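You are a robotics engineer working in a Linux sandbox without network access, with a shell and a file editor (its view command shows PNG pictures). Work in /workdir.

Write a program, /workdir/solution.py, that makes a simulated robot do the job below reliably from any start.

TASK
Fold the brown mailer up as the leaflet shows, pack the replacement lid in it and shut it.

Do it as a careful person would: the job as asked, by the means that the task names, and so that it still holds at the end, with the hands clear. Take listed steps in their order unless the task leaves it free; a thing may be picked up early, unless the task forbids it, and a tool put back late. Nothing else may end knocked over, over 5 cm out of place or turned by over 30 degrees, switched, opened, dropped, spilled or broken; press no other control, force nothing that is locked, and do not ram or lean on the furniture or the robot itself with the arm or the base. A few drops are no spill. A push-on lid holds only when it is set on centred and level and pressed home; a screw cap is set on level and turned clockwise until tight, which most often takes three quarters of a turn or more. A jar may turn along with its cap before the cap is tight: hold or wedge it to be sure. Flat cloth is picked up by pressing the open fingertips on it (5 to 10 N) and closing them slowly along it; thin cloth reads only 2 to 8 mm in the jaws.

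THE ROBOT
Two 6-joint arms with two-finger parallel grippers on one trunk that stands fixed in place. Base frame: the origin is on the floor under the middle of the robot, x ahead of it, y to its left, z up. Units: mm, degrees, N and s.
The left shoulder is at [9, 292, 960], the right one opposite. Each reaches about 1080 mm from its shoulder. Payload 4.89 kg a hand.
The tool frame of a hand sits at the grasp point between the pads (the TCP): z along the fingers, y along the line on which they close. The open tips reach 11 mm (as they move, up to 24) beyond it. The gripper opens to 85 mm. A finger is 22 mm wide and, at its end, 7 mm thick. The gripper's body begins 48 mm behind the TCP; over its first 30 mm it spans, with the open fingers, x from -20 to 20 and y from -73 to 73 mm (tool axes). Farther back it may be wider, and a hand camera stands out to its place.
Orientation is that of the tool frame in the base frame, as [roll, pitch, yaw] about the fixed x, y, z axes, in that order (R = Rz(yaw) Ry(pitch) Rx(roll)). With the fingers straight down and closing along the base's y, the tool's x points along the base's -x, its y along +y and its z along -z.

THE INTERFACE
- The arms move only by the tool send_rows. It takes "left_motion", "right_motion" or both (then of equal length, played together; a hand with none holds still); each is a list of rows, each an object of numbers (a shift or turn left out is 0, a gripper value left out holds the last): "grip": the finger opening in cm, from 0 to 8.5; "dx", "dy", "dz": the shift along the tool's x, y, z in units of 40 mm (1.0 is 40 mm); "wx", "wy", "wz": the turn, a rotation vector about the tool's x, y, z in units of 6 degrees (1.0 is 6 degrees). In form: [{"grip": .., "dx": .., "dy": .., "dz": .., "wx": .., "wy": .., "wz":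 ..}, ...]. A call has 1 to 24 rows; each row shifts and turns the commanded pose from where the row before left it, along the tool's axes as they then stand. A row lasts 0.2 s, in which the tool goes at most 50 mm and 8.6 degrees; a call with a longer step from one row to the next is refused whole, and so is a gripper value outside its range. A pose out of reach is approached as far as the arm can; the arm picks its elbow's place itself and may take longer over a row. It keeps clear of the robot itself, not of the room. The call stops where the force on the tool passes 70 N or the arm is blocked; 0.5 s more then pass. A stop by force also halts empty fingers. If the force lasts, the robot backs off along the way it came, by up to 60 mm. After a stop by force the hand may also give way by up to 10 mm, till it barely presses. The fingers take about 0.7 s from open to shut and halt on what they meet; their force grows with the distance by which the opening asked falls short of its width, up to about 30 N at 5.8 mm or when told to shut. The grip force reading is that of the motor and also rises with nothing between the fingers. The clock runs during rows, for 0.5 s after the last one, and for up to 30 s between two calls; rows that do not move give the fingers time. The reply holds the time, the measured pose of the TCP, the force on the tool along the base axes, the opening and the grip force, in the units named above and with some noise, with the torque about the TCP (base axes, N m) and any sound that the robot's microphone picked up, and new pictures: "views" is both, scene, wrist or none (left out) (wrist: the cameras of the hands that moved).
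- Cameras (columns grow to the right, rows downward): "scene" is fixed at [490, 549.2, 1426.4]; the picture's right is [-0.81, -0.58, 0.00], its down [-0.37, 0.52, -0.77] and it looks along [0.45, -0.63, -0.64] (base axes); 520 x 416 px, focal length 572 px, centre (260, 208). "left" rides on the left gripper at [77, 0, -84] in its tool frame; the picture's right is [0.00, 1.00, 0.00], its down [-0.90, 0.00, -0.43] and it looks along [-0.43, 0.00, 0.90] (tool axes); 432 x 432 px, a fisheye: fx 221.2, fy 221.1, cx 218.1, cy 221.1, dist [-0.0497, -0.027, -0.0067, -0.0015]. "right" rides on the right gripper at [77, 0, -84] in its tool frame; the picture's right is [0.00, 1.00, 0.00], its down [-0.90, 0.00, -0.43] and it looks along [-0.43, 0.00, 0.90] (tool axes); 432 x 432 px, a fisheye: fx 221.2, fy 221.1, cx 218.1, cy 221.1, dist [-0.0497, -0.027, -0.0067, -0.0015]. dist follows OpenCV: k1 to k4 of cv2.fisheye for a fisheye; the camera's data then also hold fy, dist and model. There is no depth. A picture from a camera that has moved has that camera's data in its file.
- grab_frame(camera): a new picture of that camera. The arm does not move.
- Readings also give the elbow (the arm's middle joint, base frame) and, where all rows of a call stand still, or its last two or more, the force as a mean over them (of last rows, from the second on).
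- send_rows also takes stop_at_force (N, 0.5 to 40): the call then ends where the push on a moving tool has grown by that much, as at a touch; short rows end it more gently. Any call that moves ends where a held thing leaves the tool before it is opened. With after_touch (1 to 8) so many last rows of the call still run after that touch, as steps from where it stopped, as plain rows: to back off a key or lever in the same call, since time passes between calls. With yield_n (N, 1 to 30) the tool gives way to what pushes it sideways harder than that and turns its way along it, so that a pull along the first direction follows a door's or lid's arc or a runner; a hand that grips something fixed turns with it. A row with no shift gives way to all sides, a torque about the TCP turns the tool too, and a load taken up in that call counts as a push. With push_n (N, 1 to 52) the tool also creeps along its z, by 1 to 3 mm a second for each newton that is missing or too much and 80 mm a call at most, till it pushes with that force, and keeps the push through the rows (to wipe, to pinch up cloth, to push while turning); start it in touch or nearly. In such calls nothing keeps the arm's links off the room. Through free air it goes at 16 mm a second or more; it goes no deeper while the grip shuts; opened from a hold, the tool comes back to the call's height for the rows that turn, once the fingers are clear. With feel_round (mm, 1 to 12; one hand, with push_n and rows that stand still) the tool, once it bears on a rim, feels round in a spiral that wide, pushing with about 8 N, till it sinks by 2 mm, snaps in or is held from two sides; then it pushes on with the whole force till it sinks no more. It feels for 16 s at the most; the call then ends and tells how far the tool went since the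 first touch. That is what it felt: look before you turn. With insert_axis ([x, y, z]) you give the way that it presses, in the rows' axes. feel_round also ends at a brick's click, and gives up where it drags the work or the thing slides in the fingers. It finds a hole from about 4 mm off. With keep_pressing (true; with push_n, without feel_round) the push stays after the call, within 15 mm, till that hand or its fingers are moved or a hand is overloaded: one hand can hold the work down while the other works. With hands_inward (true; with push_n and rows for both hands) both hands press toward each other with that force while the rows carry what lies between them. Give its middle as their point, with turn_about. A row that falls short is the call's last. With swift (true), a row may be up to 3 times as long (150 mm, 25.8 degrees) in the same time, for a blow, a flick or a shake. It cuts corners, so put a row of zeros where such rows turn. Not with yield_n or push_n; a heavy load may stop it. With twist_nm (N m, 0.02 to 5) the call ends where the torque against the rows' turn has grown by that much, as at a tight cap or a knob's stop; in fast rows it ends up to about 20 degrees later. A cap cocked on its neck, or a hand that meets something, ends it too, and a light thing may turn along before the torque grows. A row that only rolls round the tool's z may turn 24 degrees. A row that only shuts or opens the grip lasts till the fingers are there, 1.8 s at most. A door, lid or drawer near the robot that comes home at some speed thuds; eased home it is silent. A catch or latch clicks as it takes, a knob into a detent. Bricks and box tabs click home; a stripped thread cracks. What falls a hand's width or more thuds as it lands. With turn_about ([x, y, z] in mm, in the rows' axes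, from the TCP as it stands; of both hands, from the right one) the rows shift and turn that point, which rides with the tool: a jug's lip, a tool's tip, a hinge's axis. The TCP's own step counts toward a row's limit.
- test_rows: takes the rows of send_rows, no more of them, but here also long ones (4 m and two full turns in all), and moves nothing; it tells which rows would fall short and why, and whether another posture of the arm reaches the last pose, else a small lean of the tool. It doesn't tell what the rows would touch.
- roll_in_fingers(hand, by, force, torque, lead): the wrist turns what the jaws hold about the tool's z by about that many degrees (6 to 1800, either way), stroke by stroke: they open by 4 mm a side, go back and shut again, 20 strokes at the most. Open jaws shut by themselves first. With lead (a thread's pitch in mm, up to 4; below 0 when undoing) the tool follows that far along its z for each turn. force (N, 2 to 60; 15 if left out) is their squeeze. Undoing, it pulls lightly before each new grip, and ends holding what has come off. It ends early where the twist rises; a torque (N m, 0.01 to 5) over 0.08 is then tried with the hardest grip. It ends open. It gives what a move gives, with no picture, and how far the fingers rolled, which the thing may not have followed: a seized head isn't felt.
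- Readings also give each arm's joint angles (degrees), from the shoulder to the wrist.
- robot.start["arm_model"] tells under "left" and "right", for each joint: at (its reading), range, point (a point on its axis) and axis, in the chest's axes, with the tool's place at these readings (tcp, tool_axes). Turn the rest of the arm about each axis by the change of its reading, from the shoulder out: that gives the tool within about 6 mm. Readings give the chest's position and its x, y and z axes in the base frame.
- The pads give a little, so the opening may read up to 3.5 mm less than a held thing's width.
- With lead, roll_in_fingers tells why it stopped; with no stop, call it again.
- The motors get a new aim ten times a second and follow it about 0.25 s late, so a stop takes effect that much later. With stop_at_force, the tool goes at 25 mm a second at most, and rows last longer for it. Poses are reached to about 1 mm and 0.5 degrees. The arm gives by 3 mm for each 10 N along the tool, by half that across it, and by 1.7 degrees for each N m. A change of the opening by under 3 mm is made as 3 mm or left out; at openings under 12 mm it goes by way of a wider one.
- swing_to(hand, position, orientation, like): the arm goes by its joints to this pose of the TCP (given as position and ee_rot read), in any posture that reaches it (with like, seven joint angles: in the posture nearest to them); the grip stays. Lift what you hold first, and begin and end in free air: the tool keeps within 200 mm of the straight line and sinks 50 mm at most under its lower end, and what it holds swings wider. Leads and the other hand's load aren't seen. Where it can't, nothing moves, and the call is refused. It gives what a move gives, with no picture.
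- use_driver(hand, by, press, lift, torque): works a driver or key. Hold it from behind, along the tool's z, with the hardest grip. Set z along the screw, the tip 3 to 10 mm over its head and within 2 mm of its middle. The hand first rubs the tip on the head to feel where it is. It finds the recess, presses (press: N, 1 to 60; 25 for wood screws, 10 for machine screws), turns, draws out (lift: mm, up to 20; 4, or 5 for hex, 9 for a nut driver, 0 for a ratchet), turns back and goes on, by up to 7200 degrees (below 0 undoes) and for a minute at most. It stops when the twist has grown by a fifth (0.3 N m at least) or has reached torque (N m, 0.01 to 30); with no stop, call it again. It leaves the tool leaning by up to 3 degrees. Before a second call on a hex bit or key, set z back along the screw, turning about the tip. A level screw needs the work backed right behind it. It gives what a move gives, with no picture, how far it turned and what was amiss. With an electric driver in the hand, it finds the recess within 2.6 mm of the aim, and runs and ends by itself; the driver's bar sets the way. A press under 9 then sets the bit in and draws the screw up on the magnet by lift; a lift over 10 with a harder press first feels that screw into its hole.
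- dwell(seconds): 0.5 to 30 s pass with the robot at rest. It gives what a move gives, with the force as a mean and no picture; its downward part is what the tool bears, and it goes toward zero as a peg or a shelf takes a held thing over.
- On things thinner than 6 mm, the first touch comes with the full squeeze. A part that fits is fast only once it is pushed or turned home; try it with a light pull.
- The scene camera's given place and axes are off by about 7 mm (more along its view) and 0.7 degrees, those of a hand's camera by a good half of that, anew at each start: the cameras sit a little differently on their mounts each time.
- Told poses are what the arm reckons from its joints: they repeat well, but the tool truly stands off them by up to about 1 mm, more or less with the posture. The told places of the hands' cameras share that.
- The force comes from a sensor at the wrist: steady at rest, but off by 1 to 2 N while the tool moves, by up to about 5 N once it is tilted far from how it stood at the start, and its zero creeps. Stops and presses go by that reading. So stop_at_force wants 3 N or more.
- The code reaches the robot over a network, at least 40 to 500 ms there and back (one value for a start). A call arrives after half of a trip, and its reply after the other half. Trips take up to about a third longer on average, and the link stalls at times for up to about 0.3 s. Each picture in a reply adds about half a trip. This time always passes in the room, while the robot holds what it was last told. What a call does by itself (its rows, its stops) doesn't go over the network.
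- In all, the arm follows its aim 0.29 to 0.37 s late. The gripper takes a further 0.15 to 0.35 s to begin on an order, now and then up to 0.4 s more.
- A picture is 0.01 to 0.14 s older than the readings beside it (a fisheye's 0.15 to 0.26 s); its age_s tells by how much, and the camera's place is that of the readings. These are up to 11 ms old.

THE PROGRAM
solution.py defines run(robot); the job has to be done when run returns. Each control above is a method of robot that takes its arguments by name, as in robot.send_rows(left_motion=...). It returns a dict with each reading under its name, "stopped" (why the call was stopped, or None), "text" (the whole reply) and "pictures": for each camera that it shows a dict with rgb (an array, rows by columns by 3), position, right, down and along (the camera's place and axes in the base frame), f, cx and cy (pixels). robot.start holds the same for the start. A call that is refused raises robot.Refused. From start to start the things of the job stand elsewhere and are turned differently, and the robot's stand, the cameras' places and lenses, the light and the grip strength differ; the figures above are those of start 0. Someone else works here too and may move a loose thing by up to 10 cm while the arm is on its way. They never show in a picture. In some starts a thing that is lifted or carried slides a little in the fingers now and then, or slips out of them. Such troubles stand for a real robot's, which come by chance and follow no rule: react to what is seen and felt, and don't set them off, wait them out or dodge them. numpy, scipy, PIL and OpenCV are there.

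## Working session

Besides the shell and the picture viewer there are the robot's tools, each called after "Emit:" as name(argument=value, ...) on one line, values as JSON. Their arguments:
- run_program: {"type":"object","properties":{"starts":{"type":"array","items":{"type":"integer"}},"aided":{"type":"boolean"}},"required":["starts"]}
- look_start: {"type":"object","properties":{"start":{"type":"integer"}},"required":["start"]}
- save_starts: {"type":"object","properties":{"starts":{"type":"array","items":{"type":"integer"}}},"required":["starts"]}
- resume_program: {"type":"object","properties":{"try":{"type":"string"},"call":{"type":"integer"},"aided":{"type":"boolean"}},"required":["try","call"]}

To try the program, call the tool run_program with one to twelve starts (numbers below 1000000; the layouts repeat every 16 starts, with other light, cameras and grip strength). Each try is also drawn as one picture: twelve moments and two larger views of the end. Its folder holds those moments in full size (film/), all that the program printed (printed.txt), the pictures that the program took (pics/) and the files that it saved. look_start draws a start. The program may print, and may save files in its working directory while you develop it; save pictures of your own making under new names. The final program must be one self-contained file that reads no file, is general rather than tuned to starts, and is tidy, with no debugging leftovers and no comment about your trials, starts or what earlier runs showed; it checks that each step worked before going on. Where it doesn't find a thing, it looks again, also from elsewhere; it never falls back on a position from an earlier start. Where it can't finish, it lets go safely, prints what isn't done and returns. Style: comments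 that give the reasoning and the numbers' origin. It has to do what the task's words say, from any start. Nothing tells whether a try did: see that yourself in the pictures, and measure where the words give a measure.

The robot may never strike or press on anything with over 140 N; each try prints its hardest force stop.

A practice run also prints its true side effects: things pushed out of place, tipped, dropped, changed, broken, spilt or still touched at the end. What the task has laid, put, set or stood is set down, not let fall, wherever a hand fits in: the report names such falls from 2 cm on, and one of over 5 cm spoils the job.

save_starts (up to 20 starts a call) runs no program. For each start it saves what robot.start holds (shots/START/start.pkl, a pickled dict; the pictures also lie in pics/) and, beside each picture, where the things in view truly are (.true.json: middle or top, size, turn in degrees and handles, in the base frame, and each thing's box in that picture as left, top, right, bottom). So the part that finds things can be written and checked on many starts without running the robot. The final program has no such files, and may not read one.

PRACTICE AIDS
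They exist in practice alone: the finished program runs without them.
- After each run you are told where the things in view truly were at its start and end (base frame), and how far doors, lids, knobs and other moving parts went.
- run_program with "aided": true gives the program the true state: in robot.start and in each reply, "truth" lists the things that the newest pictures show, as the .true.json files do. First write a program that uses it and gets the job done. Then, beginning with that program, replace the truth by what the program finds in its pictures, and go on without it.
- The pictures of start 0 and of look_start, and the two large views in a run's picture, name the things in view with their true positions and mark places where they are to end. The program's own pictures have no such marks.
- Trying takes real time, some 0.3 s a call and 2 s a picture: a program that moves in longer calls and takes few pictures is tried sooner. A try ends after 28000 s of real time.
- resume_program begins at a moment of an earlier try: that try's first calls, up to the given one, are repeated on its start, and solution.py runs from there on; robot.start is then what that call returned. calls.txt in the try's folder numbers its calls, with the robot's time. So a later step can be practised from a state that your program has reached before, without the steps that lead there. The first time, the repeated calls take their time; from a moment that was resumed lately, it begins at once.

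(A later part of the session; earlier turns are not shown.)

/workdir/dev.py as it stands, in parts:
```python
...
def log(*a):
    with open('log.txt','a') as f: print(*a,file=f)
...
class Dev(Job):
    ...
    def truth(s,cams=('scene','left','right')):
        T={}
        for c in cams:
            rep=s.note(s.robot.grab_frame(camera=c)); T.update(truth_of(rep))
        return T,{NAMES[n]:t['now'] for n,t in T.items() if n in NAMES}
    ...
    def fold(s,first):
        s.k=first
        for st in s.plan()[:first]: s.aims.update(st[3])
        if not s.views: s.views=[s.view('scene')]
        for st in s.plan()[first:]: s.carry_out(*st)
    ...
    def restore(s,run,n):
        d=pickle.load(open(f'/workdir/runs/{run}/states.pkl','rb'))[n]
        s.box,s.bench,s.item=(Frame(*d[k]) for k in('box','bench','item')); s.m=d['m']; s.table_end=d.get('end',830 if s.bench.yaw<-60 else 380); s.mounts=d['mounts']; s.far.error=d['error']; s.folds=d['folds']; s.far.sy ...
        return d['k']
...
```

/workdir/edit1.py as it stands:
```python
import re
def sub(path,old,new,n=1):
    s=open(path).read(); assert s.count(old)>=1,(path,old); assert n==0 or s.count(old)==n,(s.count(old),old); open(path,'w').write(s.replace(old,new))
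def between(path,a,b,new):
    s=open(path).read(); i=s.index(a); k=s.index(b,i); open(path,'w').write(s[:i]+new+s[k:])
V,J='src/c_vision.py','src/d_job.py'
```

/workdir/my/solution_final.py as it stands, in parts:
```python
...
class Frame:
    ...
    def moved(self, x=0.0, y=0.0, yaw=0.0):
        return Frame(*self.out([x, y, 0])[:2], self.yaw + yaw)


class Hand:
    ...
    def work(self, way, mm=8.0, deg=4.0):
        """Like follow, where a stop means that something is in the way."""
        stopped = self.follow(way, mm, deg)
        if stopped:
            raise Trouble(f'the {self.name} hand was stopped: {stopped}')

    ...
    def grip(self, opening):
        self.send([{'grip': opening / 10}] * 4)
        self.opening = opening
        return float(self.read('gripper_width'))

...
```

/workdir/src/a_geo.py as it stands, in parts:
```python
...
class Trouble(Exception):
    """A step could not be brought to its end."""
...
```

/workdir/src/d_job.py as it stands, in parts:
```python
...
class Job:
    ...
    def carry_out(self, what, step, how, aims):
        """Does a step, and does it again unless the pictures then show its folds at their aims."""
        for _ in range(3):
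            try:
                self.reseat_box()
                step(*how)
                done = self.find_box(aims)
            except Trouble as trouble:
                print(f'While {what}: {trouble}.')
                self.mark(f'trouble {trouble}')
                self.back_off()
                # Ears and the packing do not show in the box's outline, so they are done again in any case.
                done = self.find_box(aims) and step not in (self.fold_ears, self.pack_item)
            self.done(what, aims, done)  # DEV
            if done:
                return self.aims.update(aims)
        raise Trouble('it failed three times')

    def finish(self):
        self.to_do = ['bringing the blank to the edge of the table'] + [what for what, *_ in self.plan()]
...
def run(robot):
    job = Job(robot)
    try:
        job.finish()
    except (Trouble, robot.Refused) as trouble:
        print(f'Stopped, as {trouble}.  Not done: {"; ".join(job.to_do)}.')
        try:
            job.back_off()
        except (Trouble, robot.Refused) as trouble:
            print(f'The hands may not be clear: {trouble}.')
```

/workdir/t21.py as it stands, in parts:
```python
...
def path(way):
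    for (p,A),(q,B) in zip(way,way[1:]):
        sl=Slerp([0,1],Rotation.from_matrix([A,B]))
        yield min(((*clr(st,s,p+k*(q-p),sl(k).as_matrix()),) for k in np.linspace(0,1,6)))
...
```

```bash
cd /workdir; cp -r src my/src_104; cat > solution.py <<'E'
import sys; sys.path.insert(0,'/workdir')
from dev import *
class T(Dev):
    drops=[(145,-43),(115,-43),(0,-43)]
    def carry_item(s,h,way,*a):
        if s.drops and len(way)==5:
            hand=s.hands[h]; x,y=s.drops.pop(0); p,R=way[1]
            hand.work([way[0],(p+vec(x,y+43,0),R)],15,5)
            hand.grip(66); hand.grip(52); log('   dropped by the test'); s.truth(); log('   true',s.T['replacement lid'])
        super().carry_item(h,way,*a)
    def pack_item(s):
        super().pack_item(); log('   true',s.T['replacement lid'])
def run(robot):
    j=T(robot); k=j.restore('101_start249',791); j.only=('trouble','shoved','gain','item')
    j.fold(k)
E
```

```text
(no output)
```

Emit:
resume_program(try="101_start249", call=791, aided=true)

```text
start 249: the program crashed; ended at 1768 s after 223 calls; force stops 0; side effects: post lid on the floor; post lid was dropped, not set down; picture: runs/105_start249/film.png
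truly, at the start (base frame, mm): brown mailer middle [456.0, 560.0, 741.0], turned -55.0 degrees; replacement lid middle [681.0, 388.0, 756.0], turned -156.0 degrees; brown mailer inside top [459.0, 562.0, 743.0], turned -55.0 degrees; brown mailer left inner wall middle [349.0, 713.0, 741.0], turned to 0.0 degrees (shut 90.0, open 0.0); brown mailer left wall top middle [367.0, 687.0, 741.0], turned to 0.0 degrees (shut 90.0, open 0.0); brown mailer left outer wall middle [386.0, 661.0, 741.0], turned to -0.0 degrees (shut 90.0, open 0.0); brown mailer left back ear middle [459.0, 702.0, 741.0], turned to 0.0 degrees (shut 90.0, open 0.0); brown mailer left front ear middle [321.0, 606.0, 741.0], turned to -0.0 degrees (shut 90.0, open 0.0); brown mailer left lid wing middle [537.0, 742.0, 741.0], turned to 0.0 degrees (shut 90.0, open 0.0); brown mailer back wall middle [526.0, 609.0, 741.0], turned to -0.0 degrees (shut 90.0, open 0.0); brown mailer front wall middle [386.0, 511.0, 741.0], turned to 0.0 degrees (shut 90.0, open 0.0); brown mailer lid middle [595.0, 657.0, 741.0], turned to -0.0 degrees (shut 90.0, open 0.0)
truly, at the end (base frame, mm): brown mailer middle [620.0, 361.0, 741.0], turned -45.0 degrees; replacement lid middle [-13.0, -643.0, 16.0], turned 178.0 degrees; brown mailer inside top [623.0, 364.0, 743.0], turned -45.0 degrees; brown mailer left lid wing middle [592.0, 446.0, 857.0], turned to 96.1 degrees (shut 90.0, open 0.0); brown mailer tuck flap middle [653.0, 394.0, 925.0], turned to 54.9 degrees (shut 90.0, open 0.0); brown mailer left wall top middle [557.0, 425.0, 799.0], turned to 93.6 degrees (shut 90.0, open 0.0); brown mailer lid middle [664.0, 404.0, 854.0], turned to -6.4 degrees (shut 90.0, open 0.0); brown mailer left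 outer wall middle [554.0, 428.0, 771.0], turned to 89.5 degrees (shut 90.0, open 0.0); brown mailer left inner wall middle [559.0, 423.0, 771.0], turned to 85.7 degrees (shut 90.0, open 0.0); brown mailer back wall middle [660.0, 401.0, 771.0], turned to 90.9 degrees (shut 90.0, open 0.0); brown mailer right lid wing middle [705.0, 332.0, 857.0], turned to 94.4 degrees (shut 90.0, open 0.0); brown mailer front wall middle [580.0, 321.0, 770.0], turned to 89.7 degrees (shut 90.0, open 0.0); brown mailer right wall top middle [684.0, 297.0, 799.0], turned to 91.1 degrees (shut 90.0, open 0.0)
truly, parts that move: brown mailer left inner wall turns from 90 (shut) to 0 (open) degrees: 0 at the start, 0 to 85.7 on the way, 85.7 at the end; brown mailer left wall top turns from 90 (shut) to 0 (open) degrees: 0 at the start, 0 to 93.6 on the way, 93.6 at the end; brown mailer left outer wall turns from 90 (shut) to 0 (open) degrees: -0 at the start, -0 to 89.5 on the way, 89.5 at the end; brown mailer left back ear turns from 90 (shut) to 0 (open) degrees: 0 at the start, 0 to 0 on the way, 0 at the end; brown mailer left front ear turns from 90 (shut) to 0 (open) degrees: -0 at the start, -0 to 89.5 on the way, 89.5 at the end; brown mailer left lid wing turns from 90 (shut) to 0 (open) degrees: 0 at the start, 0 to 96.1 on the way, 96.1 at the end; brown mailer back wall turns from 90 (shut) to 0 (open) degrees: -0 at the start, -0 to 90.9 on the way, 90.9 at the end; brown mailer front wall turns from 90 (shut) to 0 (open) degrees: 0 at the start, 0 to 89.7 on the way, 89.7 at the end
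While packing the replacement lid: the replacement lid was not found.
While packing the replacement lid: the replacement lid was not found.
While packing the replacement lid: the replacement lid was not found.
Traceback (most recent call last):
  File "solution.py", line 15, in run
    j.fold(k)
    ~~~~~~^^^
  File "/workdir/dev.py", line 82, in fold
    for st in s.plan()[first:]: s.carry_out(*st)
                                ~~~~~~~~~~~^^^^^
  File "/workdir/src/d_job.py", line 965, in carry_out
    raise Trouble('it failed three times')
dev.Trouble: it failed three times
```

```bash
cd /workdir; ./lastlog | grep -v "MOVED" | cut -c1-230
```

```text
/workdir/runs/105_start249/
#795 item 1.54
#801 item close 1.95
#804 item close 1.82
   item [-1.2 -0.3 -4. ] at [215.4 279.2]
#804 item way 15 room -1
#811 item gripped 58.8
#814 gain 0.00
   TEXT heard: thud
   dropped by the test
   true {'name': 'replacement lid', 'centre': [-13.0, -643.0, 16.0], 'size': [73.0, 59.0, 32.0], 'yaw': 178.0, 'tilt': 0, 'foot_top_z': [0.0, 32.0]}
#821 item carried False
#838 item in box [np.float32(0.0), np.float32(0.0)]
#841 item 0.79
#852 item 0.62
#861 item 0.79
#870 item 0.81
#880 item 0.83
#883 trouble the replacement lid was not found: off [ 1.1 -1.7] 0.2 | Li=86 Lo=90 Lt=94 Lw=96 Rt=91 Rw=94 back=91 flap=55 front=90 lid=-6 | l F[0 0 0] w0.0 r F[0 1 0] w40.3
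#893 FAILED 11 packing the re | m 0.90 | err [-0.9  1.8 -0.3] | bench [10.6 68.9  0.1] | 
#896 item 0.80
#906 item 0.62
#915 item 0.79
#927 item 0.81
#939 item 0.78
#942 trouble the replacement lid was not found: off [ 0.9 -1.9] 0.2 | Li=86 Lo=90 Lt=94 Lw=96 Rt=91 Rw=94 back=91 flap=55 front=90 lid=-6 | l F[ 0  0 -1] w0.0 r F[0 1 1] w40.3
#953 FAILED 11 packing the re | m 0.89 | err [-1.1  1.6 -0.3] | bench [10.4 68.7  0. ] | 
#956 item 0.83
#965 item 0.63
#976 item 0.79
#987 item 0.75
#997 item 0.78
#1000 trouble the replacement lid was not found: off [ 1.1 -1.7] 0.3 | Li=86 Lo=90 Lt=94 Lw=96 Rt=91 Rw=94 back=91 flap=55 front=90 lid=-6 | l F[ 0 -1 -1] w0.0 r F[0 1 1] w40.3
#1014 FAILED 11 packing the re | m 0.89 | err [-1.2  1.4 -0.4] | bench [10.3 68.4  0. ] | 
```

```bash
cd /workdir; sed -i 's/drops=\[(145,-43),(115,-43),(0,-43)\]/drops=[(85,-43),(0,-43)]/' solution.py
```

```text
(no output)
```

Emit:
resume_program(try="101_start249", call=791, aided=true)

```text
start 249: the program crashed; ended at 1751 s after 207 calls; force stops 0; side effects: post lid on the floor; post lid was dropped, not set down; picture: runs/106_start249/film.png
truly, at the start (base frame, mm): brown mailer middle [456.0, 560.0, 741.0], turned -55.0 degrees; replacement lid middle [681.0, 388.0, 756.0], turned -156.0 degrees; brown mailer inside top [459.0, 562.0, 743.0], turned -55.0 degrees; brown mailer left inner wall middle [349.0, 713.0, 741.0], turned to 0.0 degrees (shut 90.0, open 0.0); brown mailer left wall top middle [367.0, 687.0, 741.0], turned to 0.0 degrees (shut 90.0, open 0.0); brown mailer left outer wall middle [386.0, 661.0, 741.0], turned to -0.0 degrees (shut 90.0, open 0.0); brown mailer left back ear middle [459.0, 702.0, 741.0], turned to 0.0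 degrees (shut 90.0, open 0.0); brown mailer left front ear middle [321.0, 606.0, 741.0], turned to -0.0 degrees (shut 90.0, open 0.0); brown mailer left lid wing middle [537.0, 742.0, 741.0], turned to 0.0 degrees (shut 90.0, open 0.0); brown mailer back wall middle [526.0, 609.0, 741.0], turned to -0.0 degrees (shut 90.0, open 0.0); brown mailer front wall middle [386.0, 511.0, 741.0], turned to 0.0 degrees (shut 90.0, open 0.0); brown mailer lid middle [595.0, 657.0, 741.0], turned to -0.0 degrees (shut 90.0, open 0.0)
truly, at the end (base frame, mm): brown mailer middle [620.0, 361.0, 741.0], turned -45.0 degrees; replacement lid middle [489.0, 403.0, 13.0], turned 171.0 degrees; brown mailer inside top [623.0, 364.0, 743.0], turned -45.0 degrees; brown mailer left lid wing middle [592.0, 446.0, 857.0], turned to 96.1 degrees (shut 90.0, open 0.0); brown mailer tuck flap middle [654.0, 394.0, 925.0], turned to 54.9 degrees (shut 90.0, open 0.0); brown mailer left wall top middle [557.0, 425.0, 799.0], turned to 93.6 degrees (shut 90.0, open 0.0); brown mailer lid middle [664.0, 404.0, 854.0], turned to -6.4 degrees (shut 90.0, open 0.0); brown mailer left outer wall middle [554.0, 428.0, 771.0], turned to 89.5 degrees (shut 90.0, open 0.0); brown mailer left inner wall middle [559.0, 423.0, 771.0], turned to 85.7 degrees (shut 90.0, open 0.0); brown mailer back wall middle [660.0, 401.0, 771.0], turned to 90.9 degrees (shut 90.0, open 0.0); brown mailer right lid wing middle [705.0, 332.0, 857.0], turned to 94.4 degrees (shut 90.0, open 0.0); brown mailer front wall middle [580.0, 321.0, 770.0], turned to 89.7 degrees (shut 90.0, open 0.0); brown mailer right wall top middle [684.0, 297.0, 799.0], turned to 91.1 degrees (shut 90.0, open 0.0)
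truly, parts that move: brown mailer left inner wall turns from 90 (shut) to 0 (open) degrees: 0 at the start, 0 to 85.7 on the way, 85.7 at the end; brown mailer left wall top turns from 90 (shut) to 0 (open) degrees: 0 at the start, 0 to 93.6 on the way, 93.6 at the end; brown mailer left outer wall turns from 90 (shut) to 0 (open) degrees: -0 at the start, -0 to 89.5 on the way, 89.5 at the end; brown mailer left back ear turns from 90 (shut) to 0 (open) degrees: 0 at the start, 0 to 0 on the way, 0 at the end; brown mailer left front ear turns from 90 (shut) to 0 (open) degrees: -0 at the start, -0 to 89.5 on the way, 89.5 at the end; brown mailer left lid wing turns from 90 (shut) to 0 (open) degrees: 0 at the start, 0 to 96.1 on the way, 96.1 at the end; brown mailer back wall turns from 90 (shut) to 0 (open) degrees: -0 at the start, -0 to 90.9 on the way, 90.9 at the end; brown mailer front wall turns from 90 (shut) to 0 (open) degrees: 0 at the start, 0 to 89.7 on the way, 89.7 at the end
While packing the replacement lid: the replacement lid was not found.
While packing the replacement lid: the replacement lid was not found.
While packing the replacement lid: the replacement lid was not found.
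Traceback (most recent call last):
  File "solution.py", line 15, in run
    j.fold(k)
    ~~~~~~^^^
  File "/workdir/dev.py", line 82, in fold
    for st in s.plan()[first:]: s.carry_out(*st)
                                ~~~~~~~~~~~^^^^^
  File "/workdir/src/d_job.py", line 965, in carry_out
    raise Trouble('it failed three times')
dev.Trouble: it failed three times
```

```bash
cd /workdir; ./lastlog | grep -v "MOVED" | cut -c1-230 | head -40
```

```text
/workdir/runs/106_start249/
#795 item 1.54
#802 item close 1.95
#805 item close 1.87
   item [-1.2 -0.3 -4. ] at [215.4 279.2]
#805 item way 15 room -1
#809 item gripped 58.8
#812 gain 0.00
   TEXT heard: thud
   dropped by the test
   true {'name': 'replacement lid', 'centre': [489.0, 403.0, 13.0], 'size': [73.0, 59.0, 32.0], 'yaw': 171.0, 'tilt': 176, 'foot_top_z': [-5.0, 32.0]}
#819 item carried False
#836 item in box [np.float32(0.0), np.float32(0.0)]
#839 item 0.81
#846 item 0.62
#855 item 0.78
#867 item 0.80
#876 item 0.82
#879 trouble the replacement lid was not found: off [ 1.  -1.4] 0.2 | Li=86 Lo=90 Lt=94 Lw=96 Rt=91 Rw=94 back=91 flap=55 front=90 lid=-6 | l F[ 1  0 -1] w0.0 r F[0 0 0] w40.3
#889 FAILED 11 packing the re | m 0.90 | err [-1.2  1.1 -0.4] | bench [10.3 68.1 -0. ] | 
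#892 item 0.82
#901 item 0.63
#907 item 0.79
#916 item 0.77
#922 item 0.81
#925 trouble the replacement lid was not found: off [ 1.2 -1.1] 0.4 | Li=86 Lo=90 Lt=94 Lw=96 Rt=91 Rw=94 back=91 flap=55 front=90 lid=-6 | l F[ 1  0 -1] w0.0 r F[1 1 1] w40.3
#940 FAILED 11 packing the re | m 0.90 | err [-0.8  1.6 -0.3] | bench [10.7 68.7  0.1] | 
#943 item 0.83
#951 item 0.65
#960 item 0.77
#969 item 0.81
#981 item 0.81
#984 trouble the replacement lid was not found: off [ 0.8 -1.7] 0.2 | Li=86 Lo=90 Lt=94 Lw=96 Rt=91 Rw=94 back=91 flap=55 front=90 lid=-6 | l F[ 0  0 -1] w0.0 r F[0 2 0] w40.3
#998 FAILED 11 packing the re | m 0.89 | err [-1.   1.4 -0.5] | bench [10.5 68.4 -0.1] | 
```

```bash
cd /workdir; cat > e.py <<'E'
from edit1 import *
sub(J,'''            if done:
                return self.aims.update(aims)
        raise Trouble('it failed three times')
''','''            if done:
                return self.aims.update(aims)
            print(f'{what.capitalize()} has not worked yet.')
        raise Trouble('it failed four times')
''')
sub(J,'''        """Does a step, and does it again unless the pictures then show its folds at their aims."""
        for _ in range(3):''','''        """Does a step, and does it again unless the pictures then show its folds at their aims."""
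        for _ in range(4):''')
sub(J,"    except (Trouble, robot.Refused) as trouble:\n        print(f'Stopped, as {trouble}.","    except Exception as trouble:  # whatever it was, the hands have to let go\n        print(f'Stopped: {trouble}.")
E
python e.py; tail -15 src/d_job.py; grep "DONE 12" runs/104_start249/log.txt | cut -c1-20
cat > solution.py <<'E'
import sys; sys.path.insert(0,'/workdir')
from dev import *
class T(Dev):
    offs=[(0,-11),(0,12)]
    def tuck_flap(s):
        if s.offs: s.box=s.box.moved(*s.offs.pop(0))
        super().tuck_flap()
def run(robot):
    j=T(robot); k=j.restore('104_start249',1058); j.only=('trouble','shoved','gain','item','curled','released')
    j.fold(k)
E
```

```text
        for step in self.plan():
            del self.to_do[0]
            self.carry_out(*step)


def run(robot):
    job = Job(robot)
    try:
        job.finish()
    except Exception as trouble:  # whatever it was, the hands have to let go
        print(f'Stopped: {trouble}.  Not done: {"; ".join(job.to_do)}.')
        try:
            job.back_off()
        except (Trouble, robot.Refused) as trouble:
            print(f'The hands may not be clear: {trouble}.')
#1058 DONE 12 loweri
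```

Emit:
resume_program(try="104_start249", call=1058, aided=true)

```text
start 249: the program ran to its end; ended at 2167 s after 100 calls; force stops 0; side effects: none; picture: runs/107_start249/film.png
truly, at the start (base frame, mm): brown mailer middle [456.0, 560.0, 741.0], turned -55.0 degrees; replacement lid middle [681.0, 388.0, 756.0], turned -156.0 degrees; brown mailer inside top [459.0, 562.0, 743.0], turned -55.0 degrees; brown mailer left inner wall middle [349.0, 713.0, 741.0], turned to 0.0 degrees (shut 90.0, open 0.0); brown mailer left wall top middle [367.0, 687.0, 741.0], turned to 0.0 degrees (shut 90.0, open 0.0); brown mailer left outer wall middle [386.0, 661.0, 741.0], turned to -0.0 degrees (shut 90.0, open 0.0); brown mailer left back ear middle [459.0, 702.0, 741.0], turned to 0.0 degrees (shut 90.0, open 0.0); brown mailer left front ear middle [321.0, 606.0, 741.0], turned to -0.0 degrees (shut 90.0, open 0.0); brown mailer left lid wing middle [537.0, 742.0, 741.0], turned to 0.0 degrees (shut 90.0, open 0.0); brown mailer back wall middle [526.0, 609.0, 741.0], turned to -0.0 degrees (shut 90.0, open 0.0); brown mailer front wall middle [386.0, 511.0, 741.0], turned to 0.0 degrees (shut 90.0, open 0.0); brown mailer lid middle [595.0, 657.0, 741.0], turned to -0.0 degrees (shut 90.0, open 0.0)
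truly, at the end (base frame, mm): brown mailer left wall top middle [564.0, 432.0, 799.0], turned to 93.5 degrees (shut 90.0, open 0.0); brown mailer left outer wall middle [562.0, 435.0, 771.0], turned to 89.5 degrees (shut 90.0, open 0.0); brown mailer left inner wall middle [567.0, 430.0, 771.0], turned to 85.8 degrees (shut 90.0, open 0.0); brown mailer lid middle [628.0, 368.0, 797.0], turned to 91.5 degrees (shut 90.0, open 0.0); brown mailer back wall middle [667.0, 407.0, 771.0], turned to 90.9 degrees (shut 90.0, open 0.0); brown mailer front wall middle [587.0, 328.0, 770.0], turned to 89.4 degrees (shut 90.0, open 0.0); brown mailer right wall top middle [690.0, 303.0, 799.0], turned to 91.1 degrees (shut 90.0, open 0.0)
truly, parts that move: brown mailer left inner wall turns from 90 (shut) to 0 (open) degrees: 0 at the start, 0 to 85.8 on the way, 85.8 at the end; brown mailer left wall top turns from 90 (shut) to 0 (open) degrees: 0 at the start, 0 to 93.6 on the way, 93.5 at the end; brown mailer left outer wall turns from 90 (shut) to 0 (open) degrees: -0 at the start, -0 to 89.5 on the way, 89.5 at the end; brown mailer left back ear turns from 90 (shut) to 0 (open) degrees: 0 at the start, 0 to 89.5 on the way, 89.5 at the end; brown mailer left front ear turns from 90 (shut) to 0 (open) degrees: -0 at the start, -0 to -0 on the way, -0 at the end; brown mailer left lid wing turns from 90 (shut) to 0 (open) degrees: 0 at the start, 0 to 96.1 on the way, 96 at the end; brown mailer back wall turns from 90 (shut) to 0 (open) degrees: -0 at the start, -0 to 91.3 on the way, 90.9 at the end; brown mailer front wall turns from 90 (shut) to 0 (open) degrees: 0 at the start, 0 to 89.7 on the way, 89.4 at the end
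While tucking the flap in: the box has been moved.
Tucking the flap in has not worked yet.
While tucking the flap in: the box has been moved.
Tucking the flap in has not worked yet.
```

```bash
cd /workdir; ./lastlog | grep -v "MOVED" | cut -c1-230 | head -40
```

```text
/workdir/runs/107_start249/
#1063 gain 0.35
#1066 trouble the box has been moved: off [0.7 9.5] 0.3 | Li=86 Lo=90 Lt=94 Lw=96 Ri=88 Rt=91 back=91 flap=67 front=90 lid=51 | l F[-1  0 -1] w0.0 r F[-1  1  1] w40.3
#1082 FAILED 13 tucking the fl | m 0.60 0.86 0.86 0.87 | err [-1.2  1.2 -0.3] | bench [10.4 77.9 -0.3] | lid=50(51) flap=69(67)
#1084 gain 0.49
#1087 trouble the box has been moved: off [  1.2 -13.1] 0.4 | Li=86 Lo=90 Lt=94 Lw=96 Ri=88 Rt=91 back=91 flap=67 front=90 lid=51 | l F[-1  0 -1] w0.0 r F[1 1 0] w40.3
#1106 FAILED 13 tucking the fl | m 0.55 0.84 0.83 0.84 | err [-1.4  1.1 -0.3] | bench [10.3 77.8 -0.4] | lid=51(51) flap=67(67)
#1111 gain 0.00
#1122 curled: off [ 1.4 -0.6] 0.2 | Lbe=90 Li=86 Lo=90 Lt=94 Lw=96 Ri=88 Ro=90 Rt=91 back=91 flap=104 front=90 lid=66 | l F[-1  0 -1] w0.0 r F[2 0 1] w36.5
#1136 released: off [ 1.4 -1.1] 0.2 | Lbe=90 Li=86 Lo=90 Lt=94 Lw=96 Ri=88 Ro=90 Rt=91 back=91 flap=88 front=89 lid=92 | l F[-1  0 -1] w0.0 r F[ 1 -1  1] w36.5
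#1158 DONE 13 tucking the fl | m 0.86 0.86 0.78 0.66 | err [-2.1  0.2 -0.5] | bench [ 9.6 76.9 -0.6] | lid=90(92) flap=83(88)
```

```bash
cd /workdir; cat > solution.py <<'E'
import sys; sys.path.insert(0,'/workdir')
from dev import *
class T(Dev):
    offs=[(0,-11),(0,12)]
    def confirm_box(s,h): pass
    def tuck_flap(s):
        if s.offs: s.box=s.box.moved(*s.offs.pop(0))
        super().tuck_flap()
def run(robot):
    j=T(robot); k=j.restore('104_start249',1058); j.only=('trouble','shoved','gain','item','curled','released')
    j.fold(k)
E
```

```text
(no output)
```

Emit:
resume_program(try="104_start249", call=1058, aided=true)

```text
start 249: the program ran to its end; ended at 2081 s after 50 calls; force stops 0; side effects: none; picture: runs/108_start249/film.png
truly, at the start (base frame, mm): brown mailer middle [456.0, 560.0, 741.0], turned -55.0 degrees; replacement lid middle [681.0, 388.0, 756.0], turned -156.0 degrees; brown mailer inside top [459.0, 562.0, 743.0], turned -55.0 degrees; brown mailer left inner wall middle [349.0, 713.0, 741.0], turned to 0.0 degrees (shut 90.0, open 0.0); brown mailer left wall top middle [367.0, 687.0, 741.0], turned to 0.0 degrees (shut 90.0, open 0.0); brown mailer left outer wall middle [386.0, 661.0, 741.0], turned to -0.0 degrees (shut 90.0, open 0.0); brown mailer left back ear middle [459.0, 702.0, 741.0], turned to 0.0 degrees (shut 90.0, open 0.0); brown mailer left front ear middle [321.0, 606.0, 741.0], turned to -0.0 degrees (shut 90.0, open 0.0); brown mailer left lid wing middle [537.0, 742.0, 741.0], turned to 0.0 degrees (shut 90.0, open 0.0); brown mailer back wall middle [526.0, 609.0, 741.0], turned to -0.0 degrees (shut 90.0, open 0.0); brown mailer front wall middle [386.0, 511.0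, 741.0], turned to 0.0 degrees (shut 90.0, open 0.0); brown mailer lid middle [595.0, 657.0, 741.0], turned to -0.0 degrees (shut 90.0, open 0.0)
truly, at the end (base frame, mm): brown mailer left wall top middle [557.0, 425.0, 799.0], turned to 93.5 degrees (shut 90.0, open 0.0); brown mailer left outer wall middle [554.0, 427.0, 771.0], turned to 89.5 degrees (shut 90.0, open 0.0); brown mailer left inner wall middle [559.0, 422.0, 771.0], turned to 85.8 degrees (shut 90.0, open 0.0); brown mailer lid middle [620.0, 361.0, 797.0], turned to 91.5 degrees (shut 90.0, open 0.0); brown mailer back wall middle [660.0, 400.0, 771.0], turned to 90.9 degrees (shut 90.0, open 0.0); brown mailer front wall middle [580.0, 321.0, 770.0], turned to 89.4 degrees (shut 90.0, open 0.0); brown mailer right wall top middle [683.0, 296.0, 799.0], turned to 91.1 degrees (shut 90.0, open 0.0)
truly, parts that move: brown mailer left inner wall turns from 90 (shut) to 0 (open) degrees: 0 at the start, 0 to 85.8 on the way, 85.8 at the end; brown mailer left wall top turns from 90 (shut) to 0 (open) degrees: 0 at the start, 0 to 93.6 on the way, 93.5 at the end; brown mailer left outer wall turns from 90 (shut) to 0 (open) degrees: -0 at the start, -0 to 89.5 on the way, 89.5 at the end; brown mailer left back ear turns from 90 (shut) to 0 (open) degrees: 0 at the start, 0 to 89.5 on the way, 89.5 at the end; brown mailer left front ear turns from 90 (shut) to 0 (open) degrees: -0 at the start, -0 to -0 on the way, -0 at the end; brown mailer left lid wing turns from 90 (shut) to 0 (open) degrees: 0 at the start, 0 to 96 on the way, 96 at the end; brown mailer back wall turns from 90 (shut) to 0 (open) degrees: -0 at the start, -0 to 91.2 on the way, 90.9 at the end; brown mailer front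 wall turns from 90 (shut) to 0 (open) degrees: 0 at the start, 0 to 89.7 on the way, 89.4 at the end
```

```bash
cd /workdir; ./lastlog | grep -v "MOVED" | cut -c1-230 | head -40
```

```text
/workdir/runs/108_start249/
#1076 curled: off [ 1.  -0.5] 0.1 | Lbe=90 Li=86 Lo=90 Lt=94 Lw=96 Ri=88 Ro=90 Rt=91 back=91 flap=104 front=90 lid=66 | l F[-1  1 -1] w0.0 r F[2 1 0] w36.5
#1087 released: off [ 0.7 -0.8] 0.2 | Lbe=90 Li=86 Lo=90 Lt=94 Lw=96 Ri=88 Ro=90 Rt=91 back=91 flap=88 front=89 lid=92 | l F[ 0  1 -1] w0.0 r F[ 2  0 -1] w36.5
#1108 DONE 13 tucking the fl | m 0.84 0.85 0.78 0.68 | err [-1.7  0.5 -0.4] | bench [ 9.9 67.  -0.4] | lid=90(92) flap=86(88)
```

```bash
cd /workdir; sed -i 's/offs=\[(0,-11),(0,12)\]/offs=[(0,-0.01),(0,12),(0,9)][1:]/' solution.py; sed -i 's/(0,12),(0,9)/(0,14),(0,20)/' solution.py; grep offs= solution.py
```

```text
    offs=[(0,-0.01),(0,14),(0,20)][1:]
```

Emit:
resume_program(try="104_start249", call=1058, aided=true)

```text
start 249: the program ran to its end; ended at 2284 s after 162 calls; force stops 0; side effects: none; picture: runs/109_start249/film.png
truly, at the start (base frame, mm): brown mailer middle [456.0, 560.0, 741.0], turned -55.0 degrees; replacement lid middle [681.0, 388.0, 756.0], turned -156.0 degrees; brown mailer inside top [459.0, 562.0, 743.0], turned -55.0 degrees; brown mailer left inner wall middle [349.0, 713.0, 741.0], turned to 0.0 degrees (shut 90.0, open 0.0); brown mailer left wall top middle [367.0, 687.0, 741.0], turned to 0.0 degrees (shut 90.0, open 0.0); brown mailer left outer wall middle [386.0, 661.0, 741.0], turned to -0.0 degrees (shut 90.0, open 0.0); brown mailer left back ear middle [459.0, 702.0, 741.0], turned to 0.0 degrees (shut 90.0, open 0.0); brown mailer left front ear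 middle [321.0, 606.0, 741.0], turned to -0.0 degrees (shut 90.0, open 0.0); brown mailer left lid wing middle [537.0, 742.0, 741.0], turned to 0.0 degrees (shut 90.0, open 0.0); brown mailer back wall middle [526.0, 609.0, 741.0], turned to -0.0 degrees (shut 90.0, open 0.0); brown mailer front wall middle [386.0, 511.0, 741.0], turned to 0.0 degrees (shut 90.0, open 0.0); brown mailer lid middle [595.0, 657.0, 741.0], turned to -0.0 degrees (shut 90.0, open 0.0)
truly, at the end (base frame, mm): brown mailer left wall top middle [582.0, 451.0, 799.0], turned to 93.4 degrees (shut 90.0, open 0.0); brown mailer left outer wall middle [579.0, 454.0, 771.0], turned to 89.5 degrees (shut 90.0, open 0.0); brown mailer left inner wall middle [584.0, 449.0, 771.0], turned to 85.8 degrees (shut 90.0, open 0.0); brown mailer lid middle [646.0, 388.0, 797.0], turned to 91.5 degrees (shut 90.0, open 0.0); brown mailer back wall middle [685.0, 427.0, 771.0], turned to 90.9 degrees (shut 90.0, open 0.0); brown mailer front wall middle [605.0, 347.0, 770.0], turned to 89.5 degrees (shut 90.0, open 0.0); brown mailer right wall top middle [709.0, 323.0, 799.0], turned to 91.0 degrees (shut 90.0, open 0.0); brown mailer right inner wall middle [706.0, 326.0, 771.0], turned to 88.3 degrees (shut 90.0, open 0.0)
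truly, parts that move: brown mailer left inner wall turns from 90 (shut) to 0 (open) degrees: 0 at the start, 0 to 85.8 on the way, 85.8 at the end; brown mailer left wall top turns from 90 (shut) to 0 (open) degrees: 0 at the start, 0 to 93.6 on the way, 93.4 at the end; brown mailer left outer wall turns from 90 (shut) to 0 (open) degrees: -0 at the start, -0 to 89.6 on the way, 89.5 at the end; brown mailer left back ear turns from 90 (shut) to 0 (open) degrees: 0 at the start, 0 to 89.5 on the way, 89.5 at the end; brown mailer left front ear turns from 90 (shut) to 0 (open) degrees: -0 at the start, -0 to -0 on the way, -0 at the end; brown mailer left lid wing turns from 90 (shut) to 0 (open) degrees: 0 at the start, 0 to 96 on the way, 95.9 at the end; brown mailer back wall turns from 90 (shut) to 0 (open) degrees: -0 at the start, -0 to 91.3 on the way, 90.9 at the end; brown mailer front wall turns from 90 (shut) to 0 (open) degrees: 0 at the start, 0 to 91.3 on the way, 89.5 at the end
Tucking the flap in has not worked yet.
Tucking the flap in has not worked yet.
```

```bash
cd /workdir; ./lastlog | grep -v "MOVED" | cut -c1-230 | head -40
```

```text
/workdir/runs/109_start249/
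#1075 curled: off [-0.4  1.4] -0.0 | Lbe=90 Li=86 Lo=90 Lt=94 Lw=96 Ro=90 Rt=91 back=91 flap=91 front=91 lid=73 | l F[ 0  7 -2] w0.0 r F[ 1 -6  6] w36.7
#1088 released: off [-0.3 -3.7] 0.7 | Lbe=90 Li=86 Lo=90 Lt=94 Lw=96 Ro=90 Rt=91 back=91 flap=54 front=91 lid=80 | l F[ 0  1 -2] w0.0 r F[2 1 1] w36.5
#1112 FAILED 13 tucking the fl | m 0.64 0.84 0.84 0.85 | err [-1.3  1.2 -0.3] | bench [ 9.4 87.   0.4] | lid=53(53) flap=54(54)
#1130 curled: off [1.3 2.6] 0.0 | Lbe=90 Li=86 Lo=90 Lt=94 Lw=96 Ro=90 Rt=91 back=91 flap=87 front=91 lid=76 | l F[-1  7 -2] w0.0 r F[ 2 -7  5] w36.5
#1143 released: off [ 1.6 -1.2] 0.3 | Lbe=90 Li=86 Lo=90 Lt=94 Lw=96 Ro=90 Rt=91 back=91 flap=54 front=91 lid=79 | l F[ 0  0 -1] w0.0 r F[1 1 1] w36.5
#1165 FAILED 13 tucking the fl | m 0.58 0.86 0.86 0.86 | err [-1.8  0.7 -0.3] | bench [  9.2 104.    0.2] | lid=54(53) flap=54(54)
#1182 curled: off [ 1.5 -0.5] -0.0 | Lbe=90 Li=86 Lo=90 Lt=94 Lw=96 Ri=88 Ro=90 Rt=91 back=91 flap=104 front=90 lid=67 | l F[-1  0 -1] w0.0 r F[2 0 1] w36.5
#1195 released: off [ 1. -1.] -0.0 | Lbe=90 Li=86 Lo=90 Lt=93 Lw=96 Ri=88 Ro=90 Rt=91 back=91 flap=88 front=90 lid=92 | l F[-1  1 -1] w0.0 r F[2 1 0] w36.5
#1220 DONE 13 tucking the fl | m 0.83 0.85 0.76 0.68 | err [-1.8  0.7 -0.4] | bench [  8.4 103.7  -0.2] | lid=90(92) flap=87(88)
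```

```bash
cd /workdir && ls && cat build && wc -l src/*.py && cat my/solution_full_dev.py && cat dev.py && cat oddities
```

```text
__pycache__
brief
build
cam.py
chk.py
dev.py
devlib.py
e.py
edit1.py
fake.py
kin.py
lastlog
logs
my
o1.txt
o2.txt
oddities
pics
runs
sheet.py
shots
solution.py
src
start0
t1.py
t10.py
t11.py
t12.py
t13.py
t2.py
t20.py
t21.py
t22.py
t3.py
t4.py
t5.py
t6.py
t7.py
t8.py
t9.py
vis.py
which.txt
#!/usr/bin/env python3
# src/*.py -> my/solution_final.py (self-contained, without the development hooks); with an argument also -> solution.py
import glob,re,sys,shutil
s=''.join(open(f).read() for f in sorted(glob.glob('/workdir/src/*.py')))
s=s.replace("    def mark(self, what):\n        pass\n\n","")
s=re.sub(r'^ *self\.mark\(.*\)\n','',s,flags=re.M)
s=re.sub(r'^.*# DEV\n','',s,flags=re.M)
s=re.sub(r'\n{4,}','\n\n\n',s)
s=re.sub(r'(?<!\n)\n\n(# -{60,})',r'\n\n\n\1',s)
assert 'mark(' not in s
compile(s,'x','exec')
open('/workdir/my/solution_final.py','w').write(s)
if sys.argv[1:]: shutil.copy('/workdir/my/solution_final.py','/workdir/solution.py')
print(s.count('\n'),'lines; longest',max(map(len,s.split('\n'))))
  144 src/a_geo.py
   99 src/b2_push.py
  146 src/b_motion.py
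  282 src/c_vision.py
  987 src/d_job.py
 1658 total
import sys; sys.path.insert(0,'/workdir')
from dev import *
def run(robot):
    j=Dev(robot); j.quiet=('flat 1','item close 1','item 1'); j.only=('survey','item ','flat','trouble','push from')
    try: j.finish()
    except Trouble as e:
        log('TROUBLE',e); j.mark('trouble')
import sys,glob,pickle
sys.path.insert(0,'/workdir')
for f in sorted(glob.glob('/workdir/src/*.py')): exec(compile(open(f).read(),f,'exec'))
np.set_printoptions(precision=1, suppress=True, linewidth=200)
def log(*a):
    with open('log.txt','a') as f: print(*a,file=f)
NAMES={'front wall':'front','back wall':'back','lid':'lid','tuck flap':'flap'}
for w,s in (('left',-1),('right',1)):
    for a,b in (('front ear','front ear'),('back ear','back ear'),('lid wing','wing'),('outer wall','outer'),('wall top','top'),('inner wall','inner')): NAMES[w+' '+a]=(b,s)
def short(k): return k if isinstance(k,str) else 'LxR'[k[1]+1]+''.join(w[0] for w in k[0].split())
def truth_of(rep):
    tr=rep.get('truth') or []
    if isinstance(tr,dict): tr=tr.get('things',[])
    return {t['name'].replace('brown mailer ',''):t for t in tr}
def true_frame(T,ang):
    A=[];Bp=[]
    for n,k in NAMES.items():
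        if n not in T: continue
        par=PANELS[k][0]; ok=True; q=par
        while q!='base':
            ok&=q in ang; q=PANELS[q][0]
        if not ok or (not isinstance(k,str) and k[0] in('front ear','back ear','wing')): continue
        A.append(on_panel(par,ang,*PANELS[k][1])[:2]); Bp.append(T[n]['pivot'][:2])
    m=T.get('brown mailer')
    if m is None and len(A)<2: return None
    y0=0
    if m: A.append([0,0]); Bp.append(m['centre'][:2]); y0=m['yaw']
    A=np.array(A);Bp=np.array(Bp,float)
    def res(v):
        r=(A@turn(Z,v[2])[:2,:2].T+v[:2]-Bp).ravel()
        return np.append(r,wrap(v[2]-y0) if m else 0)
    return Frame(*least_squares(res,[*Bp.mean(0),y0]).x)
class Dev(Job):
    quiet=(); only=()
    brief=('push from','survey','flat ','item ','gain')
    def __init__(s,robot):
        s.T={}; s.ang={}; s.n=0; s.data=[]; s.states={}; s.recent=set(); s.k=0; s.carrying=False
        super().__init__(robot); s.note(robot.start); s.n=0
    def note(s,rep):
        s.n+=1
        T=truth_of(rep)
        for nm in ('replacement lid',):
            if nm in T and nm in s.T and np.linalg.norm(np.subtract(T[nm]['centre'],s.T[nm]['centre']))>8 and not s.carrying: log('   MOVED',nm,s.T[nm]['centre'],T[nm]['centre'])
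        if 'replacement lid' in T and s.carrying==1: s.carrying=False
        if T: s.recent|=set(T); s.T.update(T); s.fresh=T; s.ang.update({NAMES[n]:t['now'] for n,t in T.items() if n in NAMES})
        if rep.get('stopped') and 'changed by as much' not in rep['stopped'] and (s.carrying or 'held thing left' not in rep['stopped']): log('   STOP',rep['stopped'][:120])
        for l in rep.get('text','').split('\n'):
            if any(w in l.lower() for w in ('sound','click','thud','short','heard')): log('   TEXT',l[:160])
        return super().note(rep)
    def truth(s,cams=('scene','left','right')):
        T={}
        for c in cams:
            rep=s.note(s.robot.grab_frame(camera=c)); T.update(truth_of(rep))
        return T,{NAMES[n]:t['now'] for n,t in T.items() if n in NAMES}
    def mark(s,what):
        if any(q in what for q in s.quiet) or (s.only and not any(q in what for q in s.only)): return
        if any(q in what for q in s.brief): return log('#%d'%s.n,what)
        T,ang=s.truth(); f=true_frame(T,ang)
        off='' if f is None else '%s %.1f'%(s.box.into(f.origin)[:2],wrap(f.yaw-s.box.yaw))
        tl=T.get('brown mailer',{}).get('tilt',0)
        log('#%d %s: off %s%s |'%(s.n,what,off,' tilt %d z%s'%(tl,[T[k]['pivot'][2] for k in('front wall','back wall','left outer wall','right outer wall') if k in T]) if tl else ''),' '.join('%s=%.0f'%(short(k),v) for k,v in sorted(ang.items(),key=lambda kv:short(kv[0])) if abs(v)>1.5),'|',
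            ' '.join('%s F%s w%.1f'%(h.name[0],np.round(h.force).astype(int),h.read('gripper_width')) for h in s.hands.values()))
    def record(s,tag,views):
        f=true_frame({k:v for k,v in s.T.items() if k in s.recent},s.ang)
        s.data.append(dict(tag=tag,views=[(v.name,v.picture) for v in views],box=f and (*f.origin[:2],f.yaw),prior=(*s.box.origin[:2],s.box.yaw),folds=dict(s.ang),fresh=[NAMES[k] for k in s.recent if k in NAMES],item=s.T.get('replacement lid'),mounts=dict(s.mounts)))
        pickle.dump(s.data,open('data.pkl','wb'))
    def find_box(s,aims):
        s.recent=set(); prior=s.box
        try: return super().find_box(aims)
        finally:
            s.record('box',s.views); s.data[-1].update(prior=(*prior.origin[:2],prior.yaw),aims=aims,known=dict(s.aims)); pickle.dump(s.data,open('data.pkl','wb'))
    def done(s,what,new,ok):
        k=s.k
        d=s.data[-1]; f=Frame(*d['box']) if d['box'] else None
        log('#%d %s %d %s | m %s | err %s | bench %s |'%(s.n,'DONE' if ok else 'FAILED',k,what[:14],' '.join('%.2f'%f.match for f in s.fits),f and np.append(f.into(s.box.origin)[:2],wrap(s.box.yaw-f.yaw)),np.append(s.bench.into(s.box.origin)[:2],wrap(s.box.yaw-s.bench.yaw))),
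            ' '.join('%s=%.0f(%s)'%(short(n),s.folds[n],'%.0f'%s.ang[n] if n in d['fresh'] else '?') for n in new))
        s.k+=bool(ok); s.state(s.k)
    def fold(s,first):
        s.k=first
        for st in s.plan()[:first]: s.aims.update(st[3])
        if not s.views: s.views=[s.view('scene')]
        for st in s.plan()[first:]: s.carry_out(*st)
    def state(s,k):
        s.states[s.n]=dict(k=k,box=(*s.box.origin[:2],s.box.yaw),bench=(*s.bench.origin[:2],s.bench.yaw),item=(*s.item.origin[:2],s.item.yaw),m=s.m,end=s.table_end,mounts=dict(s.mounts),error=s.far.error,folds=dict(s.folds))
        pickle.dump(s.states,open('states.pkl','wb'))
    def match_arms(s):
        super().match_arms(); log('#%d READY bench'%s.n,s.bench.origin,s.bench.yaw); s.state(0)
    def restore(s,run,n):
        d=pickle.load(open(f'/workdir/runs/{run}/states.pkl','rb'))[n]
        s.box,s.bench,s.item=(Frame(*d[k]) for k in('box','bench','item')); s.m=d['m']; s.table_end=d.get('end',830 if s.bench.yaw<-60 else 380); s.mounts=d['mounts']; s.far.error=d['error']; s.folds=d['folds']; s.far.sync(); s.n=n; s.to_do=['']*20
        return d['k']
    def carry_item(s,*a):
        s.carrying=2; super().carry_item(*a); s.carrying=1
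    def pack_item(s):
        super().pack_item(); t=s.T['replacement lid']; f=true_frame(s.T,s.ang)
        log('   packed',f.into([*t['centre']])[:2],round(wrap(t['yaw']-f.yaw)))
    def item_in_place(s,h):
        r=super().item_in_place(h)
        if not r: log('   item not in place')
        return r
    def item_off(s):
        t=s.T.get('replacement lid')
        if not t: return None
        f=Frame(*t['centre'][:2],t['yaw']).moved(7); return np.append(f.into(s.item.origin)[:2],wrap(s.item.yaw-f.yaw))
    def find_item(s):
        r=super().find_item(); log('   item',s.item_off(),'at',s.bench.into(s.item.origin)[:2]); return r
    def measure_item(s,h):
        r=super().measure_item(h)
        if not r: log('   meas',r,s.item_off())
        return r
def probe(j,hand,tip,R,w=0):
    p,R0=hand.aim; Re=j.box.axes@R; pe=j.box.out(tip)-Re[:,2]*tip_length(w)
    row=dict(zip(('dx','dy','dz','wx','wy','wz'),map(float,[*R0.T@(pe-p)/40,*np.degrees(Rotation.from_matrix(R0.T@Re).as_rotvec())/6])))
    return j.robot.test_rows(**{hand.name+'_motion':[row]})['text'],pe,Re
def shove(j,dx,dy,dyaw,k):
    """test helper: really displaces the box while the job's belief stays."""
    j.aims={}
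    for st in j.plan()[:k]: j.aims.update(st[3])
    old=j.box; hand,R=j.near,leaning(0,Y,j.m*X)
    tip=on_panel('front',j.folds,j.m*30,FRONT_Y-24)
    hand.travel((tip+150*Z,R,40),(tip,R)); hand.work([(tip,R,0)]*2)
    j.box=old.moved(dx,dy,dyaw); hand.work([(tip,R)]*2,5,2)
    hand.work([(hand.tip,R,40),(hand.tip+150*Z,R)],20); j.box=old; j.rest(j.m); j.mark('shoved')
#!/bin/bash
# oddities N: what was unusual in the last N runs, and their last step
for d in $(ls -d /workdir/runs/*/ | tail -${1:-1}); do echo "== $(basename $d) $(cat $d/printed.txt | head -3)"; grep -E 'FAILED|trouble|TROUBLE|MOVED|STOP|packed|DONE 13' $d/log.txt | cut -c1-200; done
```

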